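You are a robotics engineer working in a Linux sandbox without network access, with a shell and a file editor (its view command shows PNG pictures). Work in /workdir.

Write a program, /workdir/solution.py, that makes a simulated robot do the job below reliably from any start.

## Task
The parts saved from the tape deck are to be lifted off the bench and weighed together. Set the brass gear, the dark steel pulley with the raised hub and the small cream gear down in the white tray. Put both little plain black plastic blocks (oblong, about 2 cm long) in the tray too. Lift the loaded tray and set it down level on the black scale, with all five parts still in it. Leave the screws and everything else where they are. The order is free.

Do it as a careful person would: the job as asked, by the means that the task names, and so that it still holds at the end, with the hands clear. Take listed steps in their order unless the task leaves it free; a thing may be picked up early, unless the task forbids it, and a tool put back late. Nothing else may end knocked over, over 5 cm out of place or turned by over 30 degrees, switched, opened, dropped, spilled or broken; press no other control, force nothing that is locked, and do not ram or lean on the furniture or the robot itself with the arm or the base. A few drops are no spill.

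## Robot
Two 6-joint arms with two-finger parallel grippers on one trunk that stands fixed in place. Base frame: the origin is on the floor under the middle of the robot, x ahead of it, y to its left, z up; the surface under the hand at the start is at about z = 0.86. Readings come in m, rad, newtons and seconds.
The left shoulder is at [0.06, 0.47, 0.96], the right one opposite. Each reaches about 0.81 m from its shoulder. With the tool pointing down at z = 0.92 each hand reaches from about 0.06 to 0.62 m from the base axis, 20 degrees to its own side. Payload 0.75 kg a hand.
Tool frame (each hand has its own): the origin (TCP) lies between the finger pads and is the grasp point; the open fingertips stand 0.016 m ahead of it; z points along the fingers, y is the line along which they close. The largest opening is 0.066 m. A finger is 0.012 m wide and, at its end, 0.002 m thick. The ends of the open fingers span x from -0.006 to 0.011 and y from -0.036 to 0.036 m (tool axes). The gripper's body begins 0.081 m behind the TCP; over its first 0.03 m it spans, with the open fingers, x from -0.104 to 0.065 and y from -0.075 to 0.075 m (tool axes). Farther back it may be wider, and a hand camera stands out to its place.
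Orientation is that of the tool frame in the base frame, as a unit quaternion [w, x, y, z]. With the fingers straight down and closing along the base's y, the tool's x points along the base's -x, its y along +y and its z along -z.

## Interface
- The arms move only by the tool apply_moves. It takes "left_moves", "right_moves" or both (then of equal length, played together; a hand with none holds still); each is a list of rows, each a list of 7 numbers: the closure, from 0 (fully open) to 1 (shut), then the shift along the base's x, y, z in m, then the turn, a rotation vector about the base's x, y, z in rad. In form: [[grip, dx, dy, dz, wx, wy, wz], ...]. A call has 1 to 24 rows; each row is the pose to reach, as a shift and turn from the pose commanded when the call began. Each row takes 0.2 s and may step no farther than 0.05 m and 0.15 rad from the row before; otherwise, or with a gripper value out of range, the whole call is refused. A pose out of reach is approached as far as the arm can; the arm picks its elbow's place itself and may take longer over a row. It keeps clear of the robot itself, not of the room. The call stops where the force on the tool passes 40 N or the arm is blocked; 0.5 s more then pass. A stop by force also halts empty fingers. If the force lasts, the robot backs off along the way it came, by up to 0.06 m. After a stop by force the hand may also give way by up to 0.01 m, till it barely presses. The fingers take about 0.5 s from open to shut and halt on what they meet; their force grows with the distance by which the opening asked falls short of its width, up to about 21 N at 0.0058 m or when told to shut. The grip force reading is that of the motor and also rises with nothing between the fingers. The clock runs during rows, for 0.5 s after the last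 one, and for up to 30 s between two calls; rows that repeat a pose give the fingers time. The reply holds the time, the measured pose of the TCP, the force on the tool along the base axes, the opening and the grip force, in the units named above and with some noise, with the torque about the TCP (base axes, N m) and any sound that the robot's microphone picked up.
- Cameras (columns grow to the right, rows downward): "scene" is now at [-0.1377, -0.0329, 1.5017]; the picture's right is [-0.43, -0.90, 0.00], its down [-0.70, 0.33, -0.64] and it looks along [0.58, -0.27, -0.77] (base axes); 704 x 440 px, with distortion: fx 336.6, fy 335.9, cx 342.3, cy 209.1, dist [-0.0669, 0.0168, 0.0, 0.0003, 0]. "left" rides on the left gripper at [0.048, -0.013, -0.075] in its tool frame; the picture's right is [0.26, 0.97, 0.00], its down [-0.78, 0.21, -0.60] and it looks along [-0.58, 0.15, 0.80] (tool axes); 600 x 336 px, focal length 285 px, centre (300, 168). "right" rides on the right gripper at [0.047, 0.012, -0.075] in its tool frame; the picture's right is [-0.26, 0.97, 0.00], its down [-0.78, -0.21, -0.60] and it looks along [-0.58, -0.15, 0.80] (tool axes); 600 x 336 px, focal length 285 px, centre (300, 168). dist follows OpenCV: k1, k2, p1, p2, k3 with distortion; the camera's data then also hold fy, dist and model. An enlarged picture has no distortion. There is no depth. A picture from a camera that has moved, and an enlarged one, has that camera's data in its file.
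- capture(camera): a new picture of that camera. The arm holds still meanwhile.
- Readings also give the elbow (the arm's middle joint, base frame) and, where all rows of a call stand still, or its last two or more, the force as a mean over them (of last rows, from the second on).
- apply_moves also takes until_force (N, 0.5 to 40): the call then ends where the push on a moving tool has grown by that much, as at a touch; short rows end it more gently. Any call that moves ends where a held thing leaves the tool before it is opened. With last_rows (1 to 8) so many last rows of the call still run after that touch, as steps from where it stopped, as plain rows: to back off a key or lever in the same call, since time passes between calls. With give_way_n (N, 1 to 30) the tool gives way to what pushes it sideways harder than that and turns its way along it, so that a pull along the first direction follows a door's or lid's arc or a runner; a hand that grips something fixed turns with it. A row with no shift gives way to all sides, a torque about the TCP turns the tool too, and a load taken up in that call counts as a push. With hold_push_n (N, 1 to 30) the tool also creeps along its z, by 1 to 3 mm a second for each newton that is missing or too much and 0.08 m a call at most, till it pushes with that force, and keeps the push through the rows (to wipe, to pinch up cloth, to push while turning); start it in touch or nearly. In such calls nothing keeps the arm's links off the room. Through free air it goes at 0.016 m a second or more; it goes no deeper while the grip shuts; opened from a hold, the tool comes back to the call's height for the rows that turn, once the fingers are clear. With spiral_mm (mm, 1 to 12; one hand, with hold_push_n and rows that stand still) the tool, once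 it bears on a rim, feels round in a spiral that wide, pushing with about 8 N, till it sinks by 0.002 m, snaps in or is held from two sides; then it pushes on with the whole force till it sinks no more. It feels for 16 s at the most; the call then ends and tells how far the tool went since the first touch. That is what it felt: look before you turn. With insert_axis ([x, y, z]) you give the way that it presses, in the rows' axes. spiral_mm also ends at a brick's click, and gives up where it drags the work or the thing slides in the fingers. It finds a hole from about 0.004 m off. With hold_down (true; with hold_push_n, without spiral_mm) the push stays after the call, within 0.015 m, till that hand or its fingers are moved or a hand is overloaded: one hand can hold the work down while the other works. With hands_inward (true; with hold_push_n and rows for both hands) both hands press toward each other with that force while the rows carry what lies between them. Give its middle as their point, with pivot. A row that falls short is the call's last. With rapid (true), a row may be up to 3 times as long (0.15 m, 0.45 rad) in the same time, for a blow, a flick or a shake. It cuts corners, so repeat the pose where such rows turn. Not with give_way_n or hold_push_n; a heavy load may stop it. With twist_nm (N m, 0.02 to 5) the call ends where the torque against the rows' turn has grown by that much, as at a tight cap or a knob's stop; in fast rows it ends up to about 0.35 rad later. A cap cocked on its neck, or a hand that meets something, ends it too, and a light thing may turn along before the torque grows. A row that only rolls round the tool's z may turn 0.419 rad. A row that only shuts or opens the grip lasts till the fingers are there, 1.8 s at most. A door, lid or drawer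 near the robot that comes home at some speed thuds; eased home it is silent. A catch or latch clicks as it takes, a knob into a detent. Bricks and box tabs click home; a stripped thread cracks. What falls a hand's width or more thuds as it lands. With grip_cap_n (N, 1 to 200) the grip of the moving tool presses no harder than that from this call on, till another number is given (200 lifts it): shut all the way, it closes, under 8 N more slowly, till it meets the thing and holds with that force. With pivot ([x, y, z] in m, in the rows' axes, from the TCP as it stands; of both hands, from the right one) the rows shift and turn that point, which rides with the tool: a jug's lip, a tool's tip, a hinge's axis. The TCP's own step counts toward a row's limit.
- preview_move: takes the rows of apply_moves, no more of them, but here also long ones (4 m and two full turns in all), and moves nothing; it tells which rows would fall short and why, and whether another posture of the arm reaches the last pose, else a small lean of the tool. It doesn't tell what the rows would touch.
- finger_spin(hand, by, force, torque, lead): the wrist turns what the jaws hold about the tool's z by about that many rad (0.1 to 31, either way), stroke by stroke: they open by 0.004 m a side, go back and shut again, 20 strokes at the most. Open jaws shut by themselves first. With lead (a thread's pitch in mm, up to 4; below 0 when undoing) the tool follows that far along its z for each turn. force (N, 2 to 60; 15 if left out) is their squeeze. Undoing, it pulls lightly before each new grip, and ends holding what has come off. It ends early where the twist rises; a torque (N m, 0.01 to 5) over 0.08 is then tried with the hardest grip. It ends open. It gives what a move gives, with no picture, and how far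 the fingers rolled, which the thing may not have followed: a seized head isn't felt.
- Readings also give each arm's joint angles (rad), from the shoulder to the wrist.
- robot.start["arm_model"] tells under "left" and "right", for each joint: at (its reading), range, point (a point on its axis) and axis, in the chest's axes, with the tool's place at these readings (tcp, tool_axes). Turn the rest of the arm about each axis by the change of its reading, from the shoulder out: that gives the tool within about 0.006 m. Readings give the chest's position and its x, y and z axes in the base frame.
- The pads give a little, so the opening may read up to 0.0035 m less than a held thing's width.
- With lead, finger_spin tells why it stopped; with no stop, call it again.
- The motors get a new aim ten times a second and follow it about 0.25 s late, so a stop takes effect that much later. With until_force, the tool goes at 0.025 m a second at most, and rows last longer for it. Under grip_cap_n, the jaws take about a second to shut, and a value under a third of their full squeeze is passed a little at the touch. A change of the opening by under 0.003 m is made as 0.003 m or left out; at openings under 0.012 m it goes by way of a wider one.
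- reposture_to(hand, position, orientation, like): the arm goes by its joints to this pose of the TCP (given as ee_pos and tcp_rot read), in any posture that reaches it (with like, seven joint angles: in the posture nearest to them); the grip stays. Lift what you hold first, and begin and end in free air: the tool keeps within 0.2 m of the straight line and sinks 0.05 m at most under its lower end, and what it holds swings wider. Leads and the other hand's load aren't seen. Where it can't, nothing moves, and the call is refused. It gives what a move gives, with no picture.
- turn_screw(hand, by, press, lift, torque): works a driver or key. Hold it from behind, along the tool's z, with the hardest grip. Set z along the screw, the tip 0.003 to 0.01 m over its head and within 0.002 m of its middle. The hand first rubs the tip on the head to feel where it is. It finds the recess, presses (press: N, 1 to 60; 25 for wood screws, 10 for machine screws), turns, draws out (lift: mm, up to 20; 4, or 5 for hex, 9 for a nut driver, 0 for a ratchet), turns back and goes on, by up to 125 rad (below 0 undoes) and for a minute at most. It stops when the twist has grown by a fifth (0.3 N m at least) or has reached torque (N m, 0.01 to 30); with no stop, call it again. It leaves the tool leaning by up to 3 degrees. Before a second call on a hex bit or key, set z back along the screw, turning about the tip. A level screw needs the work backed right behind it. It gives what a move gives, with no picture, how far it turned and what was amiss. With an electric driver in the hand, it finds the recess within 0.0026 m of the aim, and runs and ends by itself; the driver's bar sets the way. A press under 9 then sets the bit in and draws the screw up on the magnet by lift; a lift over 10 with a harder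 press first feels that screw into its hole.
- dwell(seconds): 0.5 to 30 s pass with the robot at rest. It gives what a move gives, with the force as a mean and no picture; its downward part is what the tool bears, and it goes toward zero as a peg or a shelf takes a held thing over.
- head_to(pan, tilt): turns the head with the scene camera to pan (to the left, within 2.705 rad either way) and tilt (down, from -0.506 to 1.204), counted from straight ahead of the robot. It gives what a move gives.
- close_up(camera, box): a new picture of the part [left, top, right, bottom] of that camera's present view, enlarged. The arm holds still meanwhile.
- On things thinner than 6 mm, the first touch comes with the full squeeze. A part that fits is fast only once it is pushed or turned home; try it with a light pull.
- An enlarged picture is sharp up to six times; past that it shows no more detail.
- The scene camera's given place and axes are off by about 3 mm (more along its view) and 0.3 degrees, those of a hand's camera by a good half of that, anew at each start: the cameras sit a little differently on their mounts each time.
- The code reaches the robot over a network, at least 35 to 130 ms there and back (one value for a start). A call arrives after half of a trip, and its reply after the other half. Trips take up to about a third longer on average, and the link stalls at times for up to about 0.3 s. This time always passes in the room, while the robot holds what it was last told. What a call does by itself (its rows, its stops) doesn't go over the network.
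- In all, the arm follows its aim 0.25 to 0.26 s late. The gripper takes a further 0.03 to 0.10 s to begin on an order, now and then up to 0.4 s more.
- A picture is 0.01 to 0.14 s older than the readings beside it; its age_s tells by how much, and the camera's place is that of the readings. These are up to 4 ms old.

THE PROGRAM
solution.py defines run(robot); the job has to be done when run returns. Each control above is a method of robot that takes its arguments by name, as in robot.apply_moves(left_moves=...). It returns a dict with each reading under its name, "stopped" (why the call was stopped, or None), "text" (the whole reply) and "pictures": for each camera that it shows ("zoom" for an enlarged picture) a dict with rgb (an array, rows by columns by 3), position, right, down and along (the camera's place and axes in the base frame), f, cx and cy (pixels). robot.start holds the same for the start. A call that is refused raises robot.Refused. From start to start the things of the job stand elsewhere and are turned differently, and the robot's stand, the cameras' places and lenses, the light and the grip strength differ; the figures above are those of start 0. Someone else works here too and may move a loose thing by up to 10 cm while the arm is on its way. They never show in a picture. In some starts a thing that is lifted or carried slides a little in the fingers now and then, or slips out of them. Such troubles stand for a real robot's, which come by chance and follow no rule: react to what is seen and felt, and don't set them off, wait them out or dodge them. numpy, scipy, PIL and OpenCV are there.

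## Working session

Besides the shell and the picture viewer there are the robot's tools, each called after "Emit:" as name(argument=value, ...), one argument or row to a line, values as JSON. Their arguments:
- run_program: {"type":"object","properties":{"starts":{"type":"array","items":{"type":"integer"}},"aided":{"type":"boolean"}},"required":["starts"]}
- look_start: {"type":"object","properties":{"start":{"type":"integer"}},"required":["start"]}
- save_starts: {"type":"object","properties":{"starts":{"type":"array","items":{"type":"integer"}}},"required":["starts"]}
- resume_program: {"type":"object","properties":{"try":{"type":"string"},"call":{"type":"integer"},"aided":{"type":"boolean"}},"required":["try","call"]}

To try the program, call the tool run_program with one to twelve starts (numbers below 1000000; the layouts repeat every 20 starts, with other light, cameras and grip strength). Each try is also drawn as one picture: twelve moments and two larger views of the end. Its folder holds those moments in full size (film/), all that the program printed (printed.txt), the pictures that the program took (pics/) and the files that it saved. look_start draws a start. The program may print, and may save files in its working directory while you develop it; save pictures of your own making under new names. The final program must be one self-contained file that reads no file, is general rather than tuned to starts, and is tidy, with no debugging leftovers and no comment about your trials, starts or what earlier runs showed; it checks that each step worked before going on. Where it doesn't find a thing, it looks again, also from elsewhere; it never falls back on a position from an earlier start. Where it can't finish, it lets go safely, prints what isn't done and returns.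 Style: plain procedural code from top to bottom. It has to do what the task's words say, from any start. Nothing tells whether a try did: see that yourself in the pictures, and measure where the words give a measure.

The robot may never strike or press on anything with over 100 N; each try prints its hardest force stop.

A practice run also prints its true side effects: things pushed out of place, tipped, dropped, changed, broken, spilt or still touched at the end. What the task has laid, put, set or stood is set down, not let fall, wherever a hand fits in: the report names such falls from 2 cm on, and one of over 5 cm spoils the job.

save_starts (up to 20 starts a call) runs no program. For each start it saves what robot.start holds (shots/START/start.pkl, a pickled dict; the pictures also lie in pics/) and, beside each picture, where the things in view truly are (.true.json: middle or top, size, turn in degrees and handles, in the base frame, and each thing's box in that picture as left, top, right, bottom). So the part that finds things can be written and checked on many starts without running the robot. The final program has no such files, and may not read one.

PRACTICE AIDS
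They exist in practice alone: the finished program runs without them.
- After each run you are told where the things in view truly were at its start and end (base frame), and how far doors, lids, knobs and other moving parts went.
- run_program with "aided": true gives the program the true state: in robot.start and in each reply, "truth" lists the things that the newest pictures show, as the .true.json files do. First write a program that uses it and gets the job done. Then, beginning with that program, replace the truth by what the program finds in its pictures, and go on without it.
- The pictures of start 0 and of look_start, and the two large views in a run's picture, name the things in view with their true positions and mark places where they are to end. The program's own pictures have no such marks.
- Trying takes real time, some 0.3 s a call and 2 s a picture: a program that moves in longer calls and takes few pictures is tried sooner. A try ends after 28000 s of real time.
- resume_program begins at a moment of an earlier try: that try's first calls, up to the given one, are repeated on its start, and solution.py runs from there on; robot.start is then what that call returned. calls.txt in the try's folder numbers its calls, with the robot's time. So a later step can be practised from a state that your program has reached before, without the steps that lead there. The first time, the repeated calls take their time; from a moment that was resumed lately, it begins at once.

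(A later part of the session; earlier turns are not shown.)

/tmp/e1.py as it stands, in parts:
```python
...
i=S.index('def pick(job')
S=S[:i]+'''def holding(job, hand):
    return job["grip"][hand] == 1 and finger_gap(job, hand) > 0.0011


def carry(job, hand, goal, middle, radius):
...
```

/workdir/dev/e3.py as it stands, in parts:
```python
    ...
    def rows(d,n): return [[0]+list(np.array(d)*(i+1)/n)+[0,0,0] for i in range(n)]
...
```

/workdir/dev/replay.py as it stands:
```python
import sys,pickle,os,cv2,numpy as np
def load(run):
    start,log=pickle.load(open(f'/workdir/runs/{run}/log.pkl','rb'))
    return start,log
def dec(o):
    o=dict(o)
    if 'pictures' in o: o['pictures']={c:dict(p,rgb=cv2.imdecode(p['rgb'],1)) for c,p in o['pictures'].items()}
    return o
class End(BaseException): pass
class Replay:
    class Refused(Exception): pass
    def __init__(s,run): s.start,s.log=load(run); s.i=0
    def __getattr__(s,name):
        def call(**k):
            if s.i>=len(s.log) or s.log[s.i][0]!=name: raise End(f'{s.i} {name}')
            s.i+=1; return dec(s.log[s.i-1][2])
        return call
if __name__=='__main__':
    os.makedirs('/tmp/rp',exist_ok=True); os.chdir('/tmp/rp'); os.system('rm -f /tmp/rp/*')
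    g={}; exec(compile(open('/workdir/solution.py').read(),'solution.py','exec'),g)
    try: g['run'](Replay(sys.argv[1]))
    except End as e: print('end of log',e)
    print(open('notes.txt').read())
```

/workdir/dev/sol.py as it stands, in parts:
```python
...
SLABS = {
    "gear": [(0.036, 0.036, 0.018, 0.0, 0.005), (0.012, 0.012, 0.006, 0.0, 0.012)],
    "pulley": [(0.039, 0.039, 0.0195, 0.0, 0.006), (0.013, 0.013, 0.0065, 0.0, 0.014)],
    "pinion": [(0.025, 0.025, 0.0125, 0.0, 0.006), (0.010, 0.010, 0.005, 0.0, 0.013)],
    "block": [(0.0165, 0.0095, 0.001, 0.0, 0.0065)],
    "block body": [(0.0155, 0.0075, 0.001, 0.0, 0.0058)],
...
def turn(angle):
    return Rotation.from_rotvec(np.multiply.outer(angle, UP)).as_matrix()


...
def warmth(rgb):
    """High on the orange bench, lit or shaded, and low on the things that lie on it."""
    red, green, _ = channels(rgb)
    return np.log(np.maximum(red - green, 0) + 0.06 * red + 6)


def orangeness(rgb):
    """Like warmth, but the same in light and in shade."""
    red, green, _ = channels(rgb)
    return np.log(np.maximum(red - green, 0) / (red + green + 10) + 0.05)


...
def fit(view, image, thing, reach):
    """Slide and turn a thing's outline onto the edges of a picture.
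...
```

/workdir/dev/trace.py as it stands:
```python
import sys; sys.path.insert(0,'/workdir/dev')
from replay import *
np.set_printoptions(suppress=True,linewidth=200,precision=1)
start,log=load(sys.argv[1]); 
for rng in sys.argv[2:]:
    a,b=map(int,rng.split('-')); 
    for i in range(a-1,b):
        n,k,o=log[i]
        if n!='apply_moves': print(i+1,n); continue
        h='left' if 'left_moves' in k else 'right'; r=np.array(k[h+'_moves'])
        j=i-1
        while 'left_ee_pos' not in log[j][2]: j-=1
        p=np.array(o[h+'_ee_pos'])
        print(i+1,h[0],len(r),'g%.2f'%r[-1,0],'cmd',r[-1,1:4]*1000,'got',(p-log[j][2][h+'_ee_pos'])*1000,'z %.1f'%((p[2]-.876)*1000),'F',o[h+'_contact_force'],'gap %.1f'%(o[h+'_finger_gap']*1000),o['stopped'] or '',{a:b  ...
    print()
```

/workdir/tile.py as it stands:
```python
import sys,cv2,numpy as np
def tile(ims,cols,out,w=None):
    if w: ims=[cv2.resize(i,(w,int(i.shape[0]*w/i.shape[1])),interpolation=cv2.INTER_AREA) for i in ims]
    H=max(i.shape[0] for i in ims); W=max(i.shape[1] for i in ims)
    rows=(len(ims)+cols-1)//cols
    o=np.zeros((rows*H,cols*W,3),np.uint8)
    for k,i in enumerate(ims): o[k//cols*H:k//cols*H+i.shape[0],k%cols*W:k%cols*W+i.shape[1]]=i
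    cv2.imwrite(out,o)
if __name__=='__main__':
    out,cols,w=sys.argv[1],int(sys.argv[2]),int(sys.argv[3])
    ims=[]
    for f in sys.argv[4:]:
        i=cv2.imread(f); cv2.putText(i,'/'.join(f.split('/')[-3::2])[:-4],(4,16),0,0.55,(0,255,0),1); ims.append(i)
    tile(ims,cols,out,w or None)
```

```bash
cd /workdir; sed -n 1,146p runs/019_start400/notes.txt | grep -v "in tray" | cut -c1-170; python3 dev/trace.py 019_start400 68-90 | cut -c1-200
```

```text
[12] tray [ 0.271 -0.023  0.86 ] 79.73 0.9389
[12] survey pulley 0.297 0.230, gear 0.381 0.060, pinion 0.444 0.067, block 0.629 -0.158, block 0.479 -0.100,
[12] plan pulley l0.0:1.0 l0.2:1.7 l0.3:2.3 l0.5:3.0 l0.6:3.6
[18] calib left [ 0.044  0.499 -0.477  0.625 -0.219  2.032] [ 0.889 -3.889  1.556] 222
[18] transfer left [0.297 0.23  0.86  0.206 0.    0.   ] [ 0.269  0.018  0.864 -1.487  0.    -0.   ]
[22] sight pulley [2.672 3.375 0.   ] 0.8757
[31] down [-0.043  0.17  -0.507] [-0.059  0.064 -0.269]
[32] sight pulley [-0.875  0.125  0.   ] 0.7982
[33] gap 0.0381 0.039 20.9
[53] set [ 0.534 -1.994 -1.224] [-0.189  0.178 -0.055]
[65] tray [ 0.272 -0.023  0.86 ] 79.66 0.9409
[65] survey gear 0.381 0.060, pinion 0.443 0.067, block 0.629 -0.158, block 0.479 -0.100,
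[65] plan gear l0.0:1.2 l0.2:1.6 l0.3:2.2 l0.5:2.9 l0.6:3.8 r0.3:2.1 r0.5:2.9 r0.6:3.9
[65] transfer left [ 0.38   0.06   0.86  -0.157  0.     0.   ] [ 0.257 -0.051  0.864 -1.209  0.     0.   ]
[69] sight gear [-1.406  0.984  0.   ] 0.5342
[77] down [ 1.894  0.474 -1.744] [-0.421 -0.272 -0.124]
[78] sight gear [1.25  0.375 0.   ] 0.4979
[79] gap 0.0365 0.036 21.4
[82] STOPPED stopped in row 4 (left hand): the held thing left the tool; the commanded pose is now the measured one
[95] tray [ 0.272 -0.023  0.86 ] 79.66 0.9417
[95] survey gear 0.367 0.046, pinion 0.443 0.067, block 0.629 -0.158, block 0.479 -0.100,
[95] plan gear l0.0:1.4 l0.2:1.7 l0.3:2.4 l0.5:3.2 l0.6:4.3 r0.2:2.5 r0.3:2.3 r0.5:3.3 r0.6:4.6
[95] transfer left [0.368 0.046 0.86  0.056 0.    0.   ] [ 0.257 -0.051  0.864 -1.209  0.     0.   ]
[99] sight gear [3.171 1.478 0.   ] 0.4817
[109] down [ 0.435 -0.666 -1.58 ] [ 0.081 -0.025 -0.062]
[110] sight gear [0.375 1.    0.   ] 0.5122
[111] gap 0.0365 0.036 21.3
[129] set [-1.198  0.1    0.189] [-0.204 -0.015 -0.076]
[143] tray [ 0.272 -0.023  0.86 ] 79.66 0.9416
[143] survey pinion 0.443 0.067, block 0.629 -0.158, block 0.479 -0.100,
[143] plan pinion l0.0:5.8 l0.2:6.0 l0.3:6.6 l0.5:7.2 l0.6:8.0 r0.5:17.3 r0.6:17.6
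[143] transfer left [ 0.443  0.067  0.86  -1.311  0.     0.   ] [ 0.312  0.     0.864 -0.378  0.     0.   ]
[147] sight pinion [ -8.2 -12.4   0. ] 0.02499
[160] tray [ 0.272 -0.023  0.86 ] 79.66 0.9398
[160] survey pinion 0.354 0.091, block 0.629 -0.158, block 0.479 -0.100,
[160] plan pinion l0.0:5.6 l0.2:6.0 l0.3:6.6 l0.5:7.2 l0.6:8.0 r0.3:6.7 r0.5:7.4 r0.6:8.7
[160] transfer left [ 0.354  0.091  0.86  -1.411  0.     0.   ] [ 0.312  0.     0.864 -0.378  0.     0.   ]
[164] sight pinion [-0.639  3.08   0.   ] 0.865
[173] down [ 0.336 -2.001 -1.388] [-0.299 -0.259 -0.249]
[174] sight pinion [ 0.141 -0.703  0.   ] 0.6881
[175] gap 0.0246 0.025 20.4
[192] set [ 0.033 -1.252  0.429] [-0.136  0.085  0.271]
[205] tray [ 0.272 -0.023  0.86 ] 79.66 0.9403
[205] survey block 0.629 -0.158, block 0.479 -0.100,
[205] plan block r0.5:7.4 r0.6:8.7
[211] calib right [-0.516 -2.259  2.75   2.875 -1.544  1.312] [ 0.778 -1.778 -2.111] 253
[211] transfer right [ 0.63  -0.158  0.86   0.393  0.5    0.   ] [ 0.3   -0.069  0.864 -0.368  0.5   -0.   ]
[215] sight block [ 4.2 10.7  0. ] 0.8301
[225] down [3.1 1.1 7.6] [-0.029  0.842 -0.087]
[226] sight block [-2.75 -1.    0.  ] 0.9424
[241] down [-1.4  0.3  7.6] [ 0.187  0.517 -0.096]
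[242] sight block [-3.5 -1.5  0. ] 0.8303
[243] gap 0.0089 0.0095 4.7
[261] set [1.5 1.6 4.3] [ 0.123  0.311 -0.284]
[273] tray [ 0.273 -0.019  0.86 ] 80.13 0.9374
[273] survey block 0.479 -0.100,
[273] plan block r0.2:8.5 r0.3:9.0 r0.5:10.3 r0.6:12.3
[273] transfer right [ 0.479 -0.1    0.86  -0.143  0.2    0.   ] [0.31  0.036 0.864 1.462 0.2   0.   ]
[277] sight block [3.516 3.938 0.   ] 0.6046
[287] down [0.9 2.  6.4] [0.369 0.523 0.19 ]
[288] sight block [-1.125  0.844  0.   ] 0.4824
[301] down [1.1 1.7 6.5] [-0.212  0.539  0.303]
[302] sight block [-5.4  1.   0. ] 0.4549
[315] down [1.3 0.2 6.2] [0.046 0.722 0.33 ]
[316] sight block [0.5   0.375 0.   ] 0.5069
[317] gap 0.0343 0.0165 3.4
[331] tray [ 0.273 -0.019  0.86 ] 80.13 0.9388
[331] survey block 0.479 -0.100,
[331] plan block r0.2:8.9 r0.3:9.6 r0.5:10.9 r0.6:12.4
[331] transfer right [ 0.479 -0.1    0.86   0.107  0.2    0.   ] [0.31  0.036 0.864 1.462 0.2   0.   ]
[335] sight block [-0.1  5.2  0. ] 0.6599
[344] down [0.3 0.9 6.2] [0.345 0.463 0.175]
[345] sight block [-1.688  0.281  0.   ] 0.5011
[358] down [1.8 1.2 6.4] [-0.423  0.959  0.969]
[359] sight block [-1.875 -1.375  0.   ] 0.4324
[372] down [ 0.7 -0.4  6.2] [ 0.618 -0.147 -0.943]
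[373] sight block [4.9 1.8 0. ] 0.532
[387] tray [ 0.273 -0.019  0.86 ] 80.13 0.9393
[387] survey block 0.479 -0.100,
[387] plan block r0.2:10.5 r0.3:11.0 r0.5:12.3 r0.6:14.3
[387] transfer right [ 0.479 -0.1    0.86  -0.143  0.2    0.   ] [0.31  0.036 0.864 1.462 0.2   0.   ]
[391] sight block [0.4 4.8 0. ] 0.6072
[401] down [3.5 1.7 6.4] [0.106 0.752 0.638]
[402] sight block [-2.875  1.     0.   ] 0.4872
[415] down [0.9 0.9 6.4] [-0.005  0.359  0.008]
[416] sight block [-0.125 -0.125  0.   ] 0.5148
[417] gap 0.0151 0.0165 5.7
[435] set [0.9 4.5 4.6] [ 0.625  1.19  -0.173]
[449] tray [ 0.277 -0.018  0.86 ] 79.4 0.9439
68 l 3 g0.12 cmd [  2.9   0.2 -41.7] got [  3.6   0.3 -42.2] z 33.7 F [0.1, -3.4, 5.9] gap 58.1  
69 capture
70 l 2 g0.12 cmd [ -0.6   0.8 -10. ] got [-0.1  0.9 -8.8] z 24.9 F [0.2, -2.1, 3.5] gap 58.1  
71 l 2 g0.12 cmd [ -0.7   0.9 -10. ] got [ -1.    1.1 -10.9] z 14.0 F [-1.9, 1.8, 2.8] gap 58.1  
72 l 2 g0.12 cmd [ -0.8   1.1 -10. ] got [ -1.5   2.  -12.4] z 1.6 F [-5.8, 8.4, 0.6] gap 58.1  
73 l 1 g0.12 cmd [-0.3  0.4 -3. ] got [-0.1  0.1 -0.4] z 1.2 F [2.0, -3.0, 5.8] gap 58.1  
74 l 1 g0.12 cmd [-0.3  0.4 -3. ] got [ 0.1  0.2 -0.9] z 0.3 F [-9.8, 11.4, 3.3] gap 58.1  
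75 l 2 g0.12 cmd [ 0.7 -0.8  6.7] got [0.  0.  0.1] z 0.4 F [-5.7, 7.0, -0.4] gap 58.3  
76 l 1 g0.12 cmd [ 0.3 -0.4  3. ] got [0.  0.1 0. ] z 0.4 F [4.6, -7.4, 2.8] gap 58.3  
77 l 1 g0.12 cmd [ 0.3 -0.4  3. ] got [0. 0. 0.] z 0.4 F [-5.2, 7.9, -3.4] gap 58.3  
78 capture
79 l 2 g1.00 cmd [0. 0. 0.] got [-0.2  0.4  0. ] z 0.4 F [6.2, -7.5, 2.8] gap 36.5  {'grip_cap_n': 200}
80 l 8 g1.00 cmd [ 4.2 -5.3 42. ] got [ 3.7 -4.7 26.7] z 27.1 F [0.2, 0.3, -9.2] gap 36.5  
81 l 2 g1.00 cmd [ 0.6 -0.7  8.3] got [ 0.5 -0.7  8.4] z 35.5 F [2.6, -3.2, -6.6] gap 36.5  
82 l 4 g1.00 cmd [-41.2 -32.3   0.5] got [-30.8 -25.8   7. ] z 42.5 F [-3.1, 4.4, -1.2] gap 0.0 stopped in row 4 (left hand): the held thing left the tool; the commanded pose is now the measured one 
83 l 2 g0.73 cmd [0. 0. 0.] got [0. 0. 0.] z 42.5 F [-3.3, 5.3, -1.6] gap 18.1  {'grip_cap_n': 200}
84 l 6 g0.73 cmd [ 1.3 -2.  30. ] got [ 0.9 -0.8 14.1] z 56.6 F [2.1, -2.4, -7.6] gap 18.1  
85 l 2 g0.73 cmd [ 0.3 -0.4  8.9] got [ 0.3 -0.7  8. ] z 64.6 F [1.9, -2.6, -6.2] gap 18.1  
86 l 3 g0.73 cmd [-1.2  1.6 57.4] got [ 0.  -0.8 77.5] z 142.1 F [-12.9, 17.2, -8.8] gap 18.1  
87 l 12 g0.73 cmd [-95.2 452.3  69.8] got [-92.  452.2  76.4] z 218.5 F [9.5, -0.3, 4.2] gap 18.1  
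88 close_up
89 close_up
90 close_up
```

View /workdir/runs/019_start400/film.png

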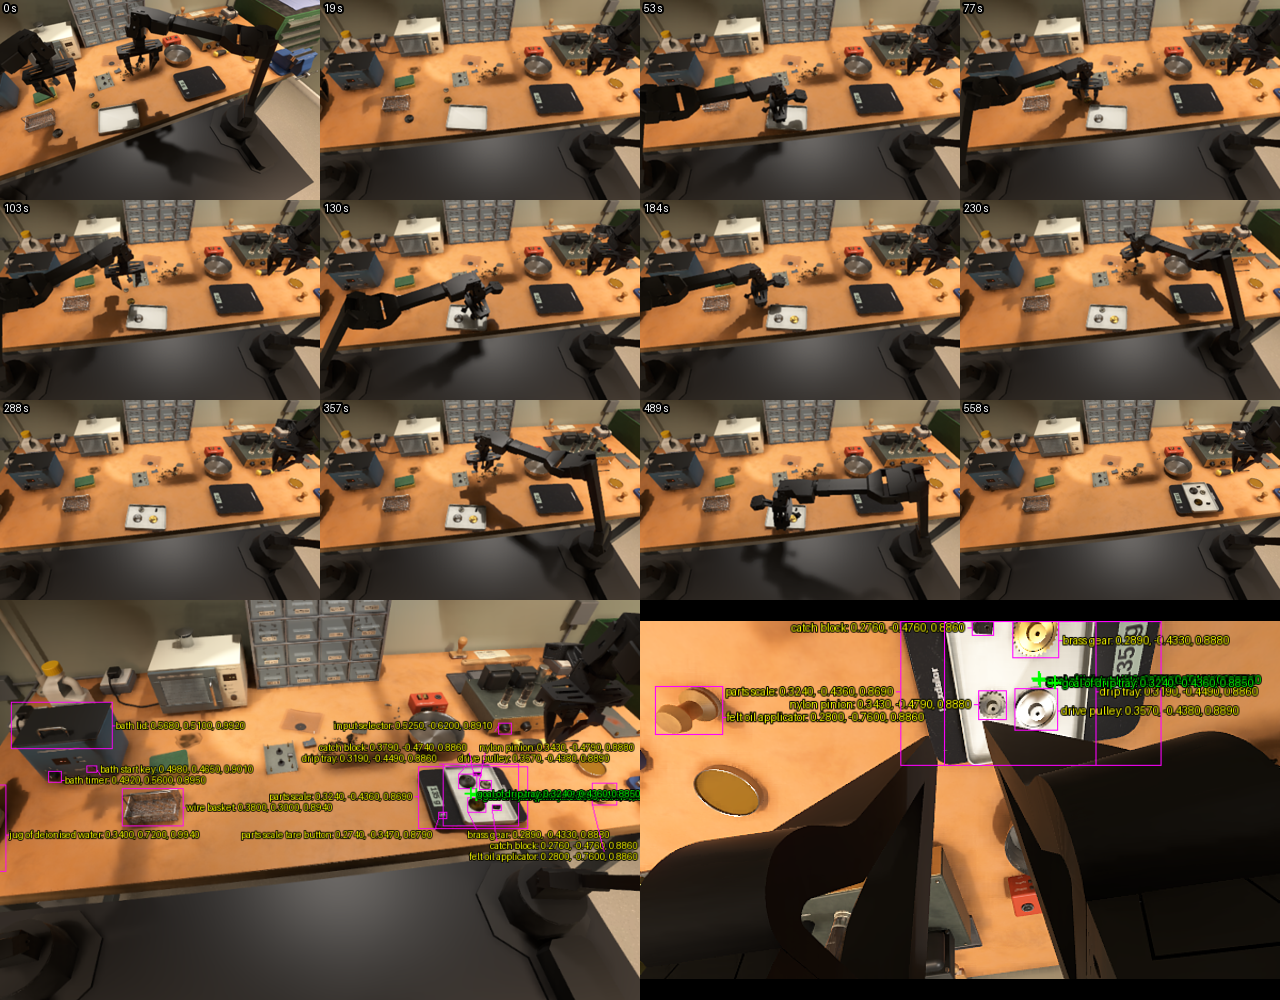

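```bash
cd /workdir; python3 dev/trace.py 019_start400 303-320 | cut -c1-190; cd runs/019_start400; python3 ../../tile.py /tmp/t.png 3 600 v277_sight.jpg v288_sight.jpg v302_sight.jpg v316_sight.jpg v345_sight.jpg v359_sight.jpg v373_sight.jpg v402_sight.jpg v416_sight.jpg
```

```text
303 r 5 g0.42 cmd [ 2.6  2.7 26. ] got [-0.3  0.6  8.6] z 10.1 F [-3.3, -2.7, -8.6] gap 38.9  
304 r 2 g0.42 cmd [ 0.9  1.  10.4] got [ 0.9  1.7 10. ] z 20.1 F [0.5, 0.0, -7.3] gap 38.9  
305 r 2 g0.42 cmd [-4.7 -0.6  0.1] got [-1.8 -0.1  5.5] z 25.6 F [20.4, 21.1, 0.8] gap 38.9  
306 r 2 g0.42 cmd [ -0.7  -0.7 -10. ] got [ 0.   0.4 -0.8] z 24.8 F [14.5, 13.8, 2.2] gap 38.9  
307 r 2 g0.42 cmd [ -0.7  -0.7 -10. ] got [-0.9 -0.2 -1.2] z 23.6 F [-1.0, -1.6, 2.0] gap 38.9  
308 r 2 g0.42 cmd [ -0.7  -0.8 -10. ] got [-1.1 -1.2 -6.1] z 17.5 F [-2.0, -4.3, 3.1] gap 38.9  
309 r 2 g0.42 cmd [ -0.8  -0.8 -10. ] got [ -1.   -1.2 -11. ] z 6.5 F [-11.3, -11.5, 0.2] gap 38.9  
310 r 2 g0.42 cmd [ -1.  -1. -10.] got [-0.7 -0.7 -4.8] z 1.7 F [-15.4, -16.7, 4.0] gap 38.9  
311 r 2 g0.42 cmd [-0.8 -0.8 -7.6] got [0.1 0.3 0.1] z 1.8 F [-11.2, -11.8, 10.4] gap 39.4  
312 r 2 g0.42 cmd [-0.8 -0.8 -7.6] got [ 0.1  0.3 -0.3] z 1.5 F [-6.3, -6.4, 17.0] gap 39.7  
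313 r 3 g0.42 cmd [ 1.7  1.8 16.9] got [-0.2 -0.2 -0.1] z 1.4 F [-9.0, -8.9, 6.2] gap 39.2  
314 r 1 g0.42 cmd [0.3 0.3 3. ] got [-0.1 -0.1  0. ] z 1.4 F [4.1, 3.7, 8.6] gap 39.2  
315 r 1 g0.42 cmd [0.3 0.3 3. ] got [0.  0.1 0. ] z 1.4 F [-2.5, -3.1, 5.5] gap 39.2  
316 capture
317 r 2 g0.81 cmd [0. 0. 0.] got [ 0.1 -1.5 -0.1] z 1.3 F [1.3, 2.0, 7.6] gap 34.3  {'grip_cap_n': 6}
318 r 2 g0.42 cmd [0. 0. 0.] got [-0.2  1.5  0.2] z 1.5 F [5.1, 4.6, 2.9] gap 38.3  {'grip_cap_n': 200}
319 r 2 g0.25 cmd [0. 0. 0.] got [0.2 0.9 0.3] z 1.8 F [-4.2, -4.7, 1.8] gap 48.6  {'grip_cap_n': 200}
320 r 6 g0.25 cmd [ 3.   3.1 30. ] got [0.2 0.8 7. ] z 8.8 F [9.4, 10.2, -3.3] gap 49.4  
```

View /tmp/t.png

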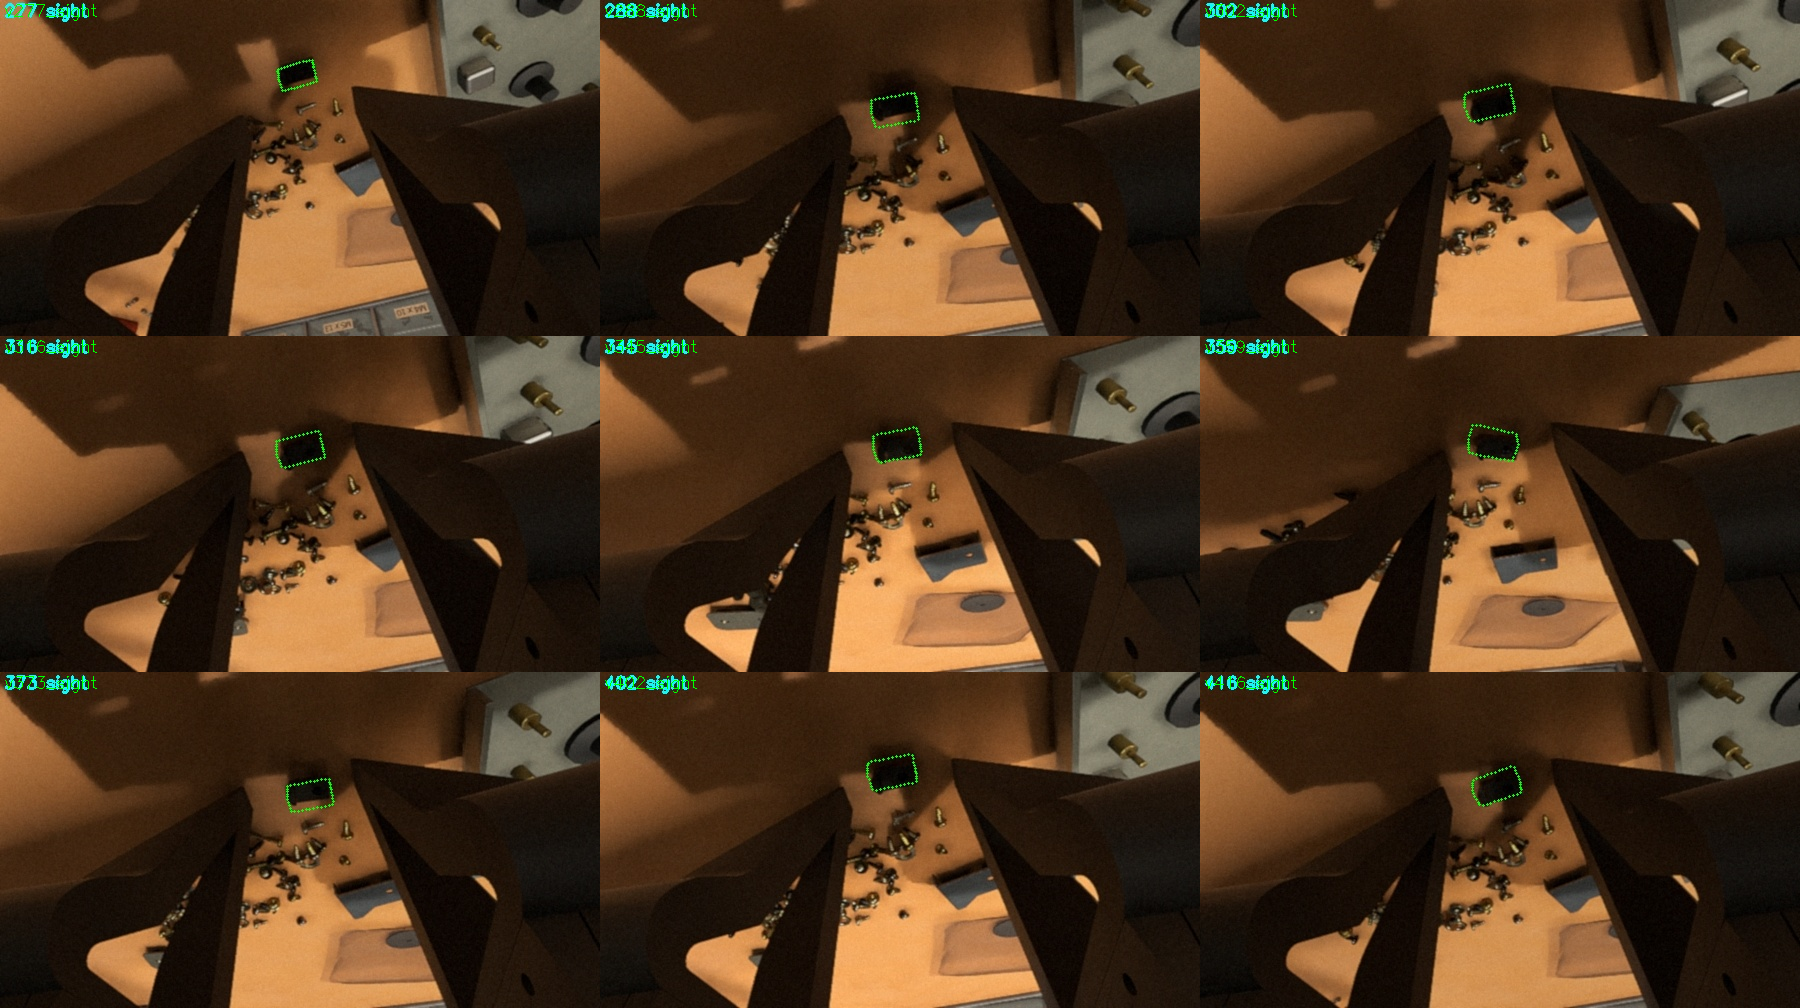

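```bash
cd /workdir; cat dev/sights.py dev/evs.py dev/replay.py; cat > /tmp/z.py <<'E'
import sys; sys.path.insert(0,'/workdir/dev')
from replay import *
import cv2
g={'note':lambda *a,**k:None}; exec(open('/workdir/dev/sol.py').read(),g)
start,log=load('019_start400'); rows=[]
for n in (288,302,359,373):
    rgb=log[n-1][2]['pictures']['right']['rgb']
    if rgb.ndim<3: rgb=cv2.imdecode(rgb,1)
    c=rgb[70:150,240:350]
    a=(np.clip(c/90.,0,1)**0.7*255).astype(np.uint8)[...,::-1]
    def nm(i): i=i[70:150,240:350]; return cv2.cvtColor(np.uint8(np.clip((i-i.min())/3.5,0,1)*255),cv2.COLOR_GRAY2BGR)
    rows.append(np.hstack([cv2.resize(x,None,fx=3.5,fy=3.5,interpolation=cv2.INTER_NEAREST) for x in (a,nm(g['warmth'](rgb)+g['orangeness'](rgb)),nm(2*g['orangeness'](rgb)))]))
cv2.imwrite('/tmp/t.png',np.vstack(rows))
E
python3 /tmp/z.py
```

```text
"""collect (view, part, truth) of all sightings by replaying runs with their own program"""
import sys; sys.path.insert(0,'/workdir/dev')
from replay import *
os.makedirs('/workdir/dev/sights',exist_ok=True)
for r in sys.argv[1:]:
    os.makedirs('/tmp/rp_'+r,exist_ok=True); os.chdir('/tmp/rp_'+r)
    g={}; exec(compile(open(f'/workdir/runs/{r}/solution.py').read(),'solution.py','exec'),g)
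    R=Replay(r); out=[]; old=g['sight']; hv=g['hand_view']; last=[None]
    def hand_view(job,hand): last[0]=hv(job,hand); return last[0]
    def sight(job,hand,part):
        s=old(job,hand,part); v=dict(last[0]); v['rgb']=cv2.imencode('.png',v['rgb'])[1]
        out.append((r,R.i,v,dict(part),g['hand_pose'](job,hand),R.log[R.i-1][2].get('truth'))); return s
    g.update(sight=sight,hand_view=hand_view,note=lambda *a,**k:None)
    try: g['_run'](R)
    except End as e: print('end',r,e)
    pickle.dump(out,open(f'/workdir/dev/sights/{r}.pkl','wb')); print(r,len(out))
"""compare sight variants with a dense multi-start search"""
import sys,glob,pickle,numpy as np,cv2
cv2.setNumThreads(1)
from multiprocessing import Pool
g={'note':lambda *a,**k:None}; exec(open('/workdir/dev/sol.py').read(),g); globals().update(g)
D=[s for f in sorted(glob.glob('/workdir/dev/sights/0[01][96]*.pkl')) for s in pickle.load(open(f,'rb'))]
def one(s):
    r,n,v,part,pose,truth=s
    view=dict(v,rgb=cv2.imdecode(v['rgb'],1)); img=warmth(view['rgb'])+orangeness(view['rgb'])
    shape=dict(part,kind='block body') if part['kind']=='block' else part
    a=fit(view,img,shape,0.009)
    along=turn(pose[3])[:,0]
    b=max([fit(view,img,dict(shape,place=shape['place']+d*along),0.006) for d in (-0.009,0,0.009)],key=lambda t:t['edge'])
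    return r,n,part['kind'],pose[4],(pose[2]-0.86)*1000,a['edge'],b['edge'],distance(a['place'],b['place'])*1000,distance(b['place'],part['place'])*1000,margin(view,project(view,solid(b))).min()
with Pool(2) as P: R=P.map(one,D)
for x in R:
    if x[7]>2 or x[5]<0.42 or x[9]<-15: print('%s %d %s pitch %.2f z %.0f  a %.2f b %.2f  a-b %.1f  moved %.1f margin %.0f'%x)
print(len(R))
import sys,pickle,os,cv2,numpy as np
def load(run):
    start,log=pickle.load(open(f'/workdir/runs/{run}/log.pkl','rb'))
    return start,log
def dec(o):
    o=dict(o)
    if 'pictures' in o: o['pictures']={c:dict(p,rgb=cv2.imdecode(p['rgb'],1)) for c,p in o['pictures'].items()}
    return o
class End(BaseException): pass
class Replay:
    class Refused(Exception): pass
    def __init__(s,run): s.start,s.log=load(run); s.i=0
    def __getattr__(s,name):
        def call(**k):
            if s.i>=len(s.log) or s.log[s.i][0]!=name: raise End(f'{s.i} {name}')
            s.i+=1; return dec(s.log[s.i-1][2])
        return call
if __name__=='__main__':
    os.makedirs('/tmp/rp',exist_ok=True); os.chdir('/tmp/rp'); os.system('rm -f /tmp/rp/*')
    g={}; exec(compile(open('/workdir/solution.py').read(),'solution.py','exec'),g)
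    try: g['run'](Replay(sys.argv[1]))
    except End as e: print('end of log',e)
    print(open('notes.txt').read())
```

View /tmp/t.png

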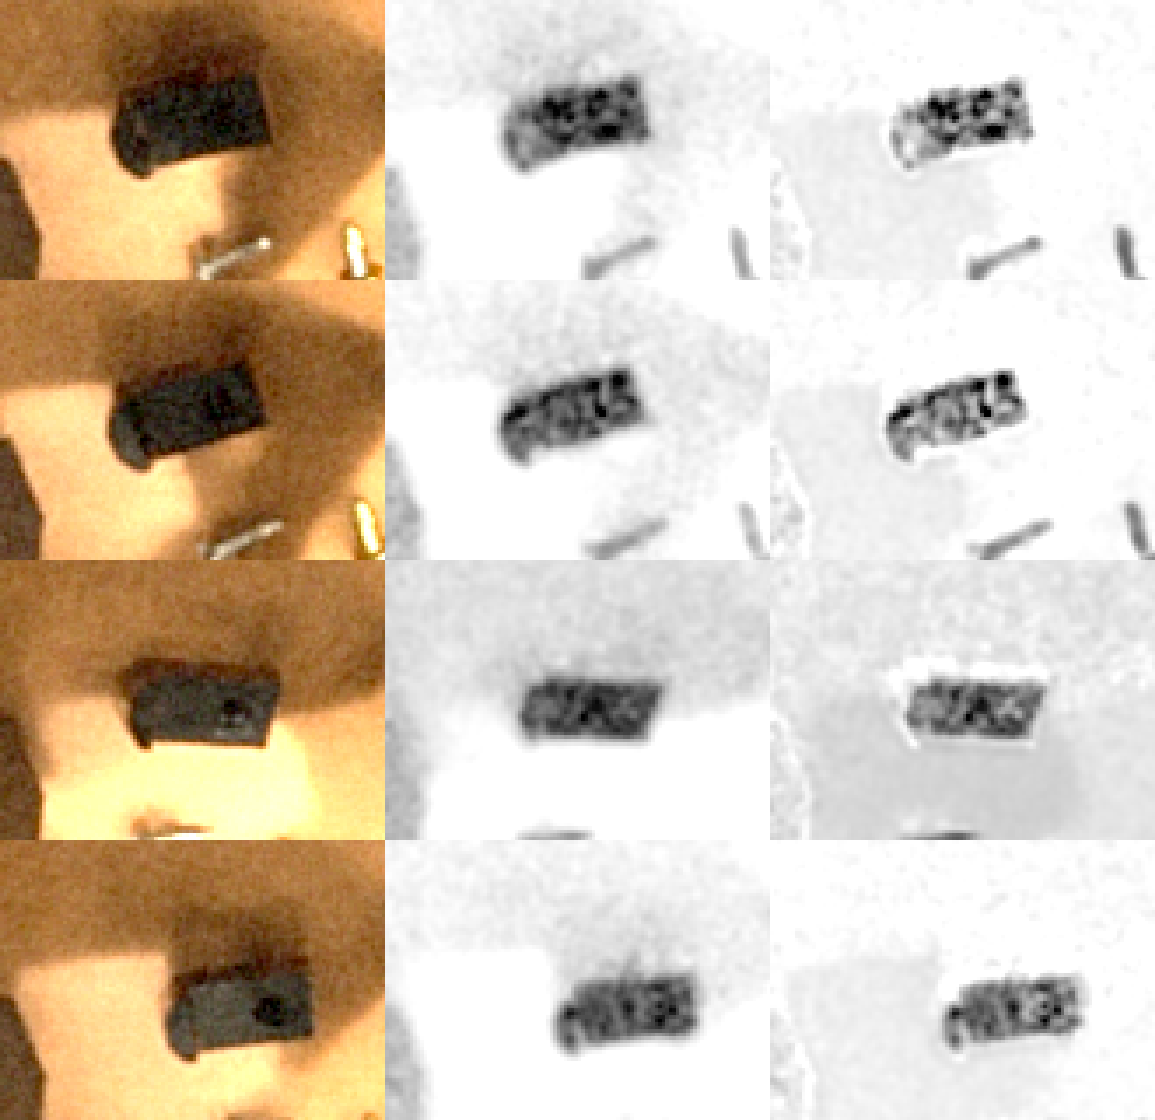

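```bash
cd /workdir; ls dev/sights | tr '\n' ' '; (python3 dev/sights.py 019_start400 019_start403 019_start405 017_start301 017_start303 017_start307 017_start308 > /tmp/a.txt 2>&1 & python3 dev/sights.py 019_start407 019_start413 017_start309 017_start313 017_start315 017_start316 017_start319 > /tmp/b.txt 2>&1; wait); cat /tmp/a.txt /tmp/b.txt | tr '\n' ';'
cat > dev/evs2.py <<'E'
"""block sightings: body against top face"""
import sys,glob,pickle,numpy as np,cv2
cv2.setNumThreads(1)
from multiprocessing import Pool
g={'note':lambda *a,**k:None}; exec(open('/workdir/dev/sol.py').read(),g); globals().update(g)
SLABS['block top']=[(0.0155,0.0075,0.001,0.0052,0.0058)]
D=[s for f in sorted(glob.glob('/workdir/dev/sights/01[679]*.pkl')) for s in pickle.load(open(f,'rb')) if s[3]['kind']=='block']
def one(s):
    r,n,v,part,pose,truth=s
    view=dict(v,rgb=cv2.imdecode(v['rgb'],1)); img=warmth(view['rgb'])+orangeness(view['rgb'])
    ahead=turn(pose[3])[:,0]; out=[]
    for shape in ('block body','block top'):
        out.append(max((fit(view,img,dict(part,kind=shape,place=part['place']+sh*ahead),re) for sh,re in ((0,0.009),(0,0.004),(-0.009,0.006),(0.009,0.006))),key=lambda t:t['edge']))
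    a,b=out
    return (r,n,(pose[2]-0.86)*1000,a['edge'],b['edge'],(a['place']-pose[:3])@ahead*1000,(b['place']-pose[:3])@ahead*1000,np.degrees(b['yaw']-a['yaw']))
with Pool(2) as P: R=P.map(one,D)
for x in R:
    if x[4]>x[3] or x[3]<0.5: print('%s %d z %.0f  body %.2f top %.2f  ahead body %.1f top %.1f dyaw %.0f'%x)
print(len(R))
E
python3 dev/evs2.py
```

```text
009_start202.pkl 009_start210.pkl 009_start211.pkl 009_start212.pkl 009_start214.pkl 009_start217.pkl 009_start218.pkl 009_start219.pkl 015_start211.pkl 015_start212.pkl 015_start218.pkl 015_start219.pkl 016_start300.pkl 016_start304.pkl 016_start305.pkl 016_start306.pkl 016_start308.pkl 016_start317.pkl 016_start318.pkl 016_start319.pkl The tray stands on the scale with all five parts in it.;019_start400 23;The tray stands on the scale with all five parts in it.;019_start403 10;The tray stands on the scale with all five parts in it.;019_start405 10;The tray stands on the scale with all five parts in it.;017_start301 10;The tray stands on the scale with all five parts in it.;017_start303 11;The tray stands on the scale with all five parts in it.;017_start307 11;The tray stands on the scale with all five parts in it.;017_start308 12;The tray stands on the scale with all five parts in it.;019_start407 10;The tray stands on the scale with all five parts in it.;019_start413 15;The tray stands on the scale with all five parts in it.;017_start309 10;The tray stands on the scale with all five parts in it.;017_start313 15;The tray stands on the scale with all five parts in it.;017_start315 11;The tray stands on the scale with all five parts in it.;017_start316 11;The tray stands on the scale with all five parts in it.;017_start319 12;016_start300 166 z 30  body 0.87 top 0.97  ahead body 0.9 top 0.7 dyaw 0
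016_start300 175 z 4  body 0.83 top 0.92  ahead body -3.2 top -3.0 dyaw -2
016_start300 212 z 32  body 0.62 top 0.90  ahead body -2.5 top -2.6 dyaw 2
016_start300 220 z 4  body 0.61 top 0.93  ahead body 4.2 top 0.8 dyaw 4
016_start300 233 z 4  body 0.58 top 0.91  ahead body -0.7 top -4.0 dyaw 1
016_start304 180 z 32  body 0.58 top 0.78  ahead body 6.0 top 5.9 dyaw -4
016_start304 191 z 1  body 0.56 top 0.79  ahead body -0.1 top 0.0 dyaw 2
016_start304 229 z 32  body 0.71 top 0.86  ahead body -5.3 top -5.7 dyaw -6
016_start304 239 z 3  body 0.79 top 0.88  ahead body -2.4 top -2.4 dyaw -8
016_start305 167 z 30  body 0.77 top 0.89  ahead body 4.1 top 5.2 dyaw 0
016_start305 179 z -0  body 0.69 top 0.85  ahead body -0.1 top -0.5 dyaw 10
016_start305 220 z 35  body 0.66 top 0.72  ahead body -2.7 top -4.9 dyaw 0
016_start305 230 z 2  body 0.61 top 0.72  ahead body 0.7 top 0.9 dyaw -12
016_start306 181 z 33  body 0.79 top 0.98  ahead body -5.3 top -6.6 dyaw 3
016_start306 193 z -0  body 0.88 top 0.98  ahead body -0.2 top -0.3 dyaw 3
016_start306 234 z 30  body 0.62 top 0.81  ahead body -0.4 top -3.1 dyaw -1
016_start306 245 z -0  body 0.57 top 0.83  ahead body -1.4 top -3.7 dyaw -3
016_start308 181 z 33  body 0.64 top 0.76  ahead body -10.0 top -8.3 dyaw -12
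016_start308 228 z 29  body 0.74 top 0.87  ahead body -0.7 top -1.0 dyaw 3
016_start308 240 z -3  body 0.71 top 0.86  ahead body 0.8 top 0.3 dyaw -4
016_start317 173 z 31  body 0.81 top 0.85  ahead body -2.5 top -2.7 dyaw 13
016_start317 183 z 3  body 0.81 top 0.87  ahead body 2.5 top 1.5 dyaw -0
016_start317 221 z 32  body 0.60 top 0.75  ahead body -5.2 top -4.5 dyaw 1
016_start317 231 z 1  body 0.58 top 0.70  ahead body 2.7 top 1.8 dyaw 2
016_start318 192 z 31  body 0.56 top 0.83  ahead body 1.2 top -2.3 dyaw -0
016_start318 204 z 1  body 0.48 top 0.73  ahead body 1.2 top -3.5 dyaw 4
016_start318 250 z 1  body 0.80 top 0.83  ahead body 0.7 top 0.7 dyaw -6
016_start319 176 z 35  body 0.89 top 0.96  ahead body -3.8 top -4.3 dyaw -0
016_start319 185 z 4  body 0.87 top 0.96  ahead body -0.4 top -1.2 dyaw -0
016_start319 220 z 31  body 0.70 top 0.79  ahead body -2.3 top -3.6 dyaw 4
016_start319 231 z 3  body 0.66 top 0.71  ahead body -2.4 top -2.5 dyaw -7
017_start301 163 z 34  body 0.79 top 0.93  ahead body 19.4 top 18.6 dyaw 2
017_start301 172 z 0  body 0.77 top 0.87  ahead body 0.6 top -0.3 dyaw 6
017_start301 215 z 31  body 0.74 top 0.86  ahead body 10.1 top 10.3 dyaw -1
017_start301 228 z -1  body 0.60 top 0.76  ahead body -0.8 top -1.1 dyaw 7
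017_start303 157 z 32  body 0.76 top 0.78  ahead body 2.6 top 2.2 dyaw 13
017_start303 168 z -0  body 0.66 top 0.73  ahead body -0.6 top -1.4 dyaw -8
017_start303 211 z 32  body 0.09 top 0.09  ahead body 0.4 top -0.8 dyaw 0
017_start303 228 z 31  body 0.80 top 0.89  ahead body 3.3 top 1.9 dyaw 4
017_start303 238 z 2  body 0.70 top 0.88  ahead body -1.6 top -2.8 dyaw -3
017_start307 165 z 32  body 0.03 top 0.03  ahead body 19.7 top 12.1 dyaw 8
017_start307 182 z 32  body 0.66 top 0.73  ahead body -2.9 top -3.3 dyaw -0
017_start307 193 z -1  body 0.68 top 0.70  ahead body 0.2 top -1.3 dyaw 1
017_start307 251 z 31  body 0.79 top 0.88  ahead body -6.5 top -7.1 dyaw -3
017_start307 262 z -1  body 0.68 top 0.87  ahead body 2.4 top 1.2 dyaw -2
017_start308 219 z 33  body 0.61 top 0.69  ahead body -7.9 top -8.6 dyaw -5
017_start308 232 z -3  body 0.69 top 0.75  ahead body -0.6 top -0.0 dyaw 3
017_start308 268 z 32  body 0.77 top 0.90  ahead body 9.5 top 9.5 dyaw 10
017_start308 279 z -2  body 0.70 top 0.88  ahead body -0.1 top -0.6 dyaw -1
017_start309 172 z 33  body 0.78 top 0.87  ahead body -2.9 top -3.2 dyaw -4
017_start309 183 z 2  body 0.76 top 0.83  ahead body 0.4 top 0.4 dyaw -1
017_start309 217 z 34  body 0.59 top 0.81  ahead body 0.7 top -1.1 dyaw 6
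017_start309 227 z 2  body 0.52 top 0.80  ahead body -0.6 top -3.4 dyaw -1
017_start313 171 z 2  body 0.72 top 0.75  ahead body -3.6 top -3.8 dyaw 1
017_start313 224 z 33  body 0.80 top 0.84  ahead body 29.2 top 29.0 dyaw 2
017_start313 232 z 11  body 0.76 top 0.87  ahead body -6.1 top -6.3 dyaw 4
017_start313 248 z 8  body 0.75 top 0.83  ahead body -1.0 top -1.6 dyaw 0
017_start313 263 z 8  body 0.72 top 0.79  ahead body -3.5 top -4.0 dyaw 1
017_start313 284 z 33  body 0.83 top 0.89  ahead body 22.1 top 22.5 dyaw 9
017_start313 294 z 3  body 0.80 top 0.80  ahead body -3.4 top -3.8 dyaw 1
017_start315 178 z 32  body 0.84 top 0.92  ahead body 3.3 top 3.0 dyaw 3
017_start315 188 z 2  body 0.84 top 0.93  ahead body 0.9 top 0.7 dyaw 1
017_start315 232 z 2  body 0.64 top 0.64  ahead body -3.9 top 0.1 dyaw 4
017_start315 246 z 2  body 0.64 top 0.64  ahead body -0.1 top 3.7 dyaw 3
017_start316 185 z 33  body 0.62 top 0.72  ahead body 15.1 top 11.7 dyaw 8
017_start316 197 z -2  body 0.63 top 0.64  ahead body 3.4 top 2.9 dyaw -3
017_start316 243 z 1  body 0.76 top 0.77  ahead body -1.4 top -1.0 dyaw 4
017_start319 182 z 32  body 0.91 top 0.97  ahead body 11.0 top 10.0 dyaw -1
017_start319 191 z 3  body 0.89 top 0.97  ahead body -3.1 top -4.1 dyaw 0
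017_start319 226 z 32  body 0.73 top 0.79  ahead body 5.0 top 3.7 dyaw -0
017_start319 237 z 2  body 0.68 top 0.76  ahead body -4.7 top -6.1 dyaw 1
017_start319 251 z 2  body 0.66 top 0.74  ahead body -1.6 top -3.4 dyaw 1
019_start400 215 z 31  body 0.83 top 0.93  ahead body 22.3 top 21.5 dyaw 1
019_start400 226 z 8  body 0.94 top 0.97  ahead body -6.1 top -6.0 dyaw 0
019_start400 242 z 8  body 0.83 top 0.94  ahead body -2.7 top -2.5 dyaw 1
019_start400 277 z 32  body 0.60 top 0.86  ahead body 4.6 top 1.8 dyaw 1
019_start400 288 z 6  body 0.48 top 0.80  ahead body -1.8 top -5.6 dyaw 6
019_start400 302 z 7  body 0.45 top 0.78  ahead body -6.1 top -5.2 dyaw 8
019_start400 316 z 6  body 0.51 top 0.79  ahead body -0.8 top -0.5 dyaw 7
019_start400 335 z 33  body 0.66 top 0.86  ahead body 5.1 top 5.5 dyaw 6
019_start400 345 z 6  body 0.50 top 0.77  ahead body -2.0 top -1.7 dyaw -6
019_start400 359 z 6  body 0.43 top 0.71  ahead body -4.2 top -3.4 dyaw 11
019_start400 373 z 6  body 0.53 top 0.80  ahead body 4.0 top 0.0 dyaw -2
019_start400 391 z 33  body 0.61 top 0.86  ahead body 3.9 top 3.8 dyaw 1
019_start400 402 z 6  body 0.49 top 0.79  ahead body -6.3 top -5.4 dyaw 7
019_start400 416 z 6  body 0.51 top 0.78  ahead body -0.8 top -0.6 dyaw -5
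019_start403 168 z 33  body 0.74 top 0.76  ahead body -5.5 top -6.2 dyaw 2
019_start403 179 z -0  body 0.75 top 0.82  ahead body 2.6 top 1.3 dyaw -7
019_start403 219 z 30  body 0.79 top 0.86  ahead body 6.5 top 7.4 dyaw 0
019_start403 230 z 2  body 0.77 top 0.80  ahead body -1.6 top -2.1 dyaw -4
019_start405 175 z 1  body 0.70 top 0.79  ahead body -0.2 top 1.6 dyaw -0
019_start405 213 z 34  body 0.44 top 0.57  ahead body 22.6 top 20.9 dyaw -24
019_start405 224 z 2  body 0.67 top 0.82  ahead body -1.2 top -1.5 dyaw -5
019_start407 179 z 1  body 0.59 top 0.65  ahead body -2.2 top -1.7 dyaw -16
019_start407 218 z 33  body 0.79 top 0.89  ahead body -3.2 top -3.4 dyaw -6
019_start407 229 z -1  body 0.70 top 0.88  ahead body 1.2 top 1.6 dyaw -6
019_start413 227 z 32  body 0.76 top 0.80  ahead body 3.0 top 1.2 dyaw 4
019_start413 237 z 2  body 0.73 top 0.80  ahead body -1.5 top -2.1 dyaw -1
019_start413 271 z 33  body 0.85 top 0.88  ahead body 20.1 top 19.3 dyaw 2
019_start413 282 z 3  body 0.76 top 0.84  ahead body -6.8 top -7.4 dyaw 1
019_start413 296 z 3  body 0.72 top 0.80  ahead body 0.0 top -1.1 dyaw 4
109
```

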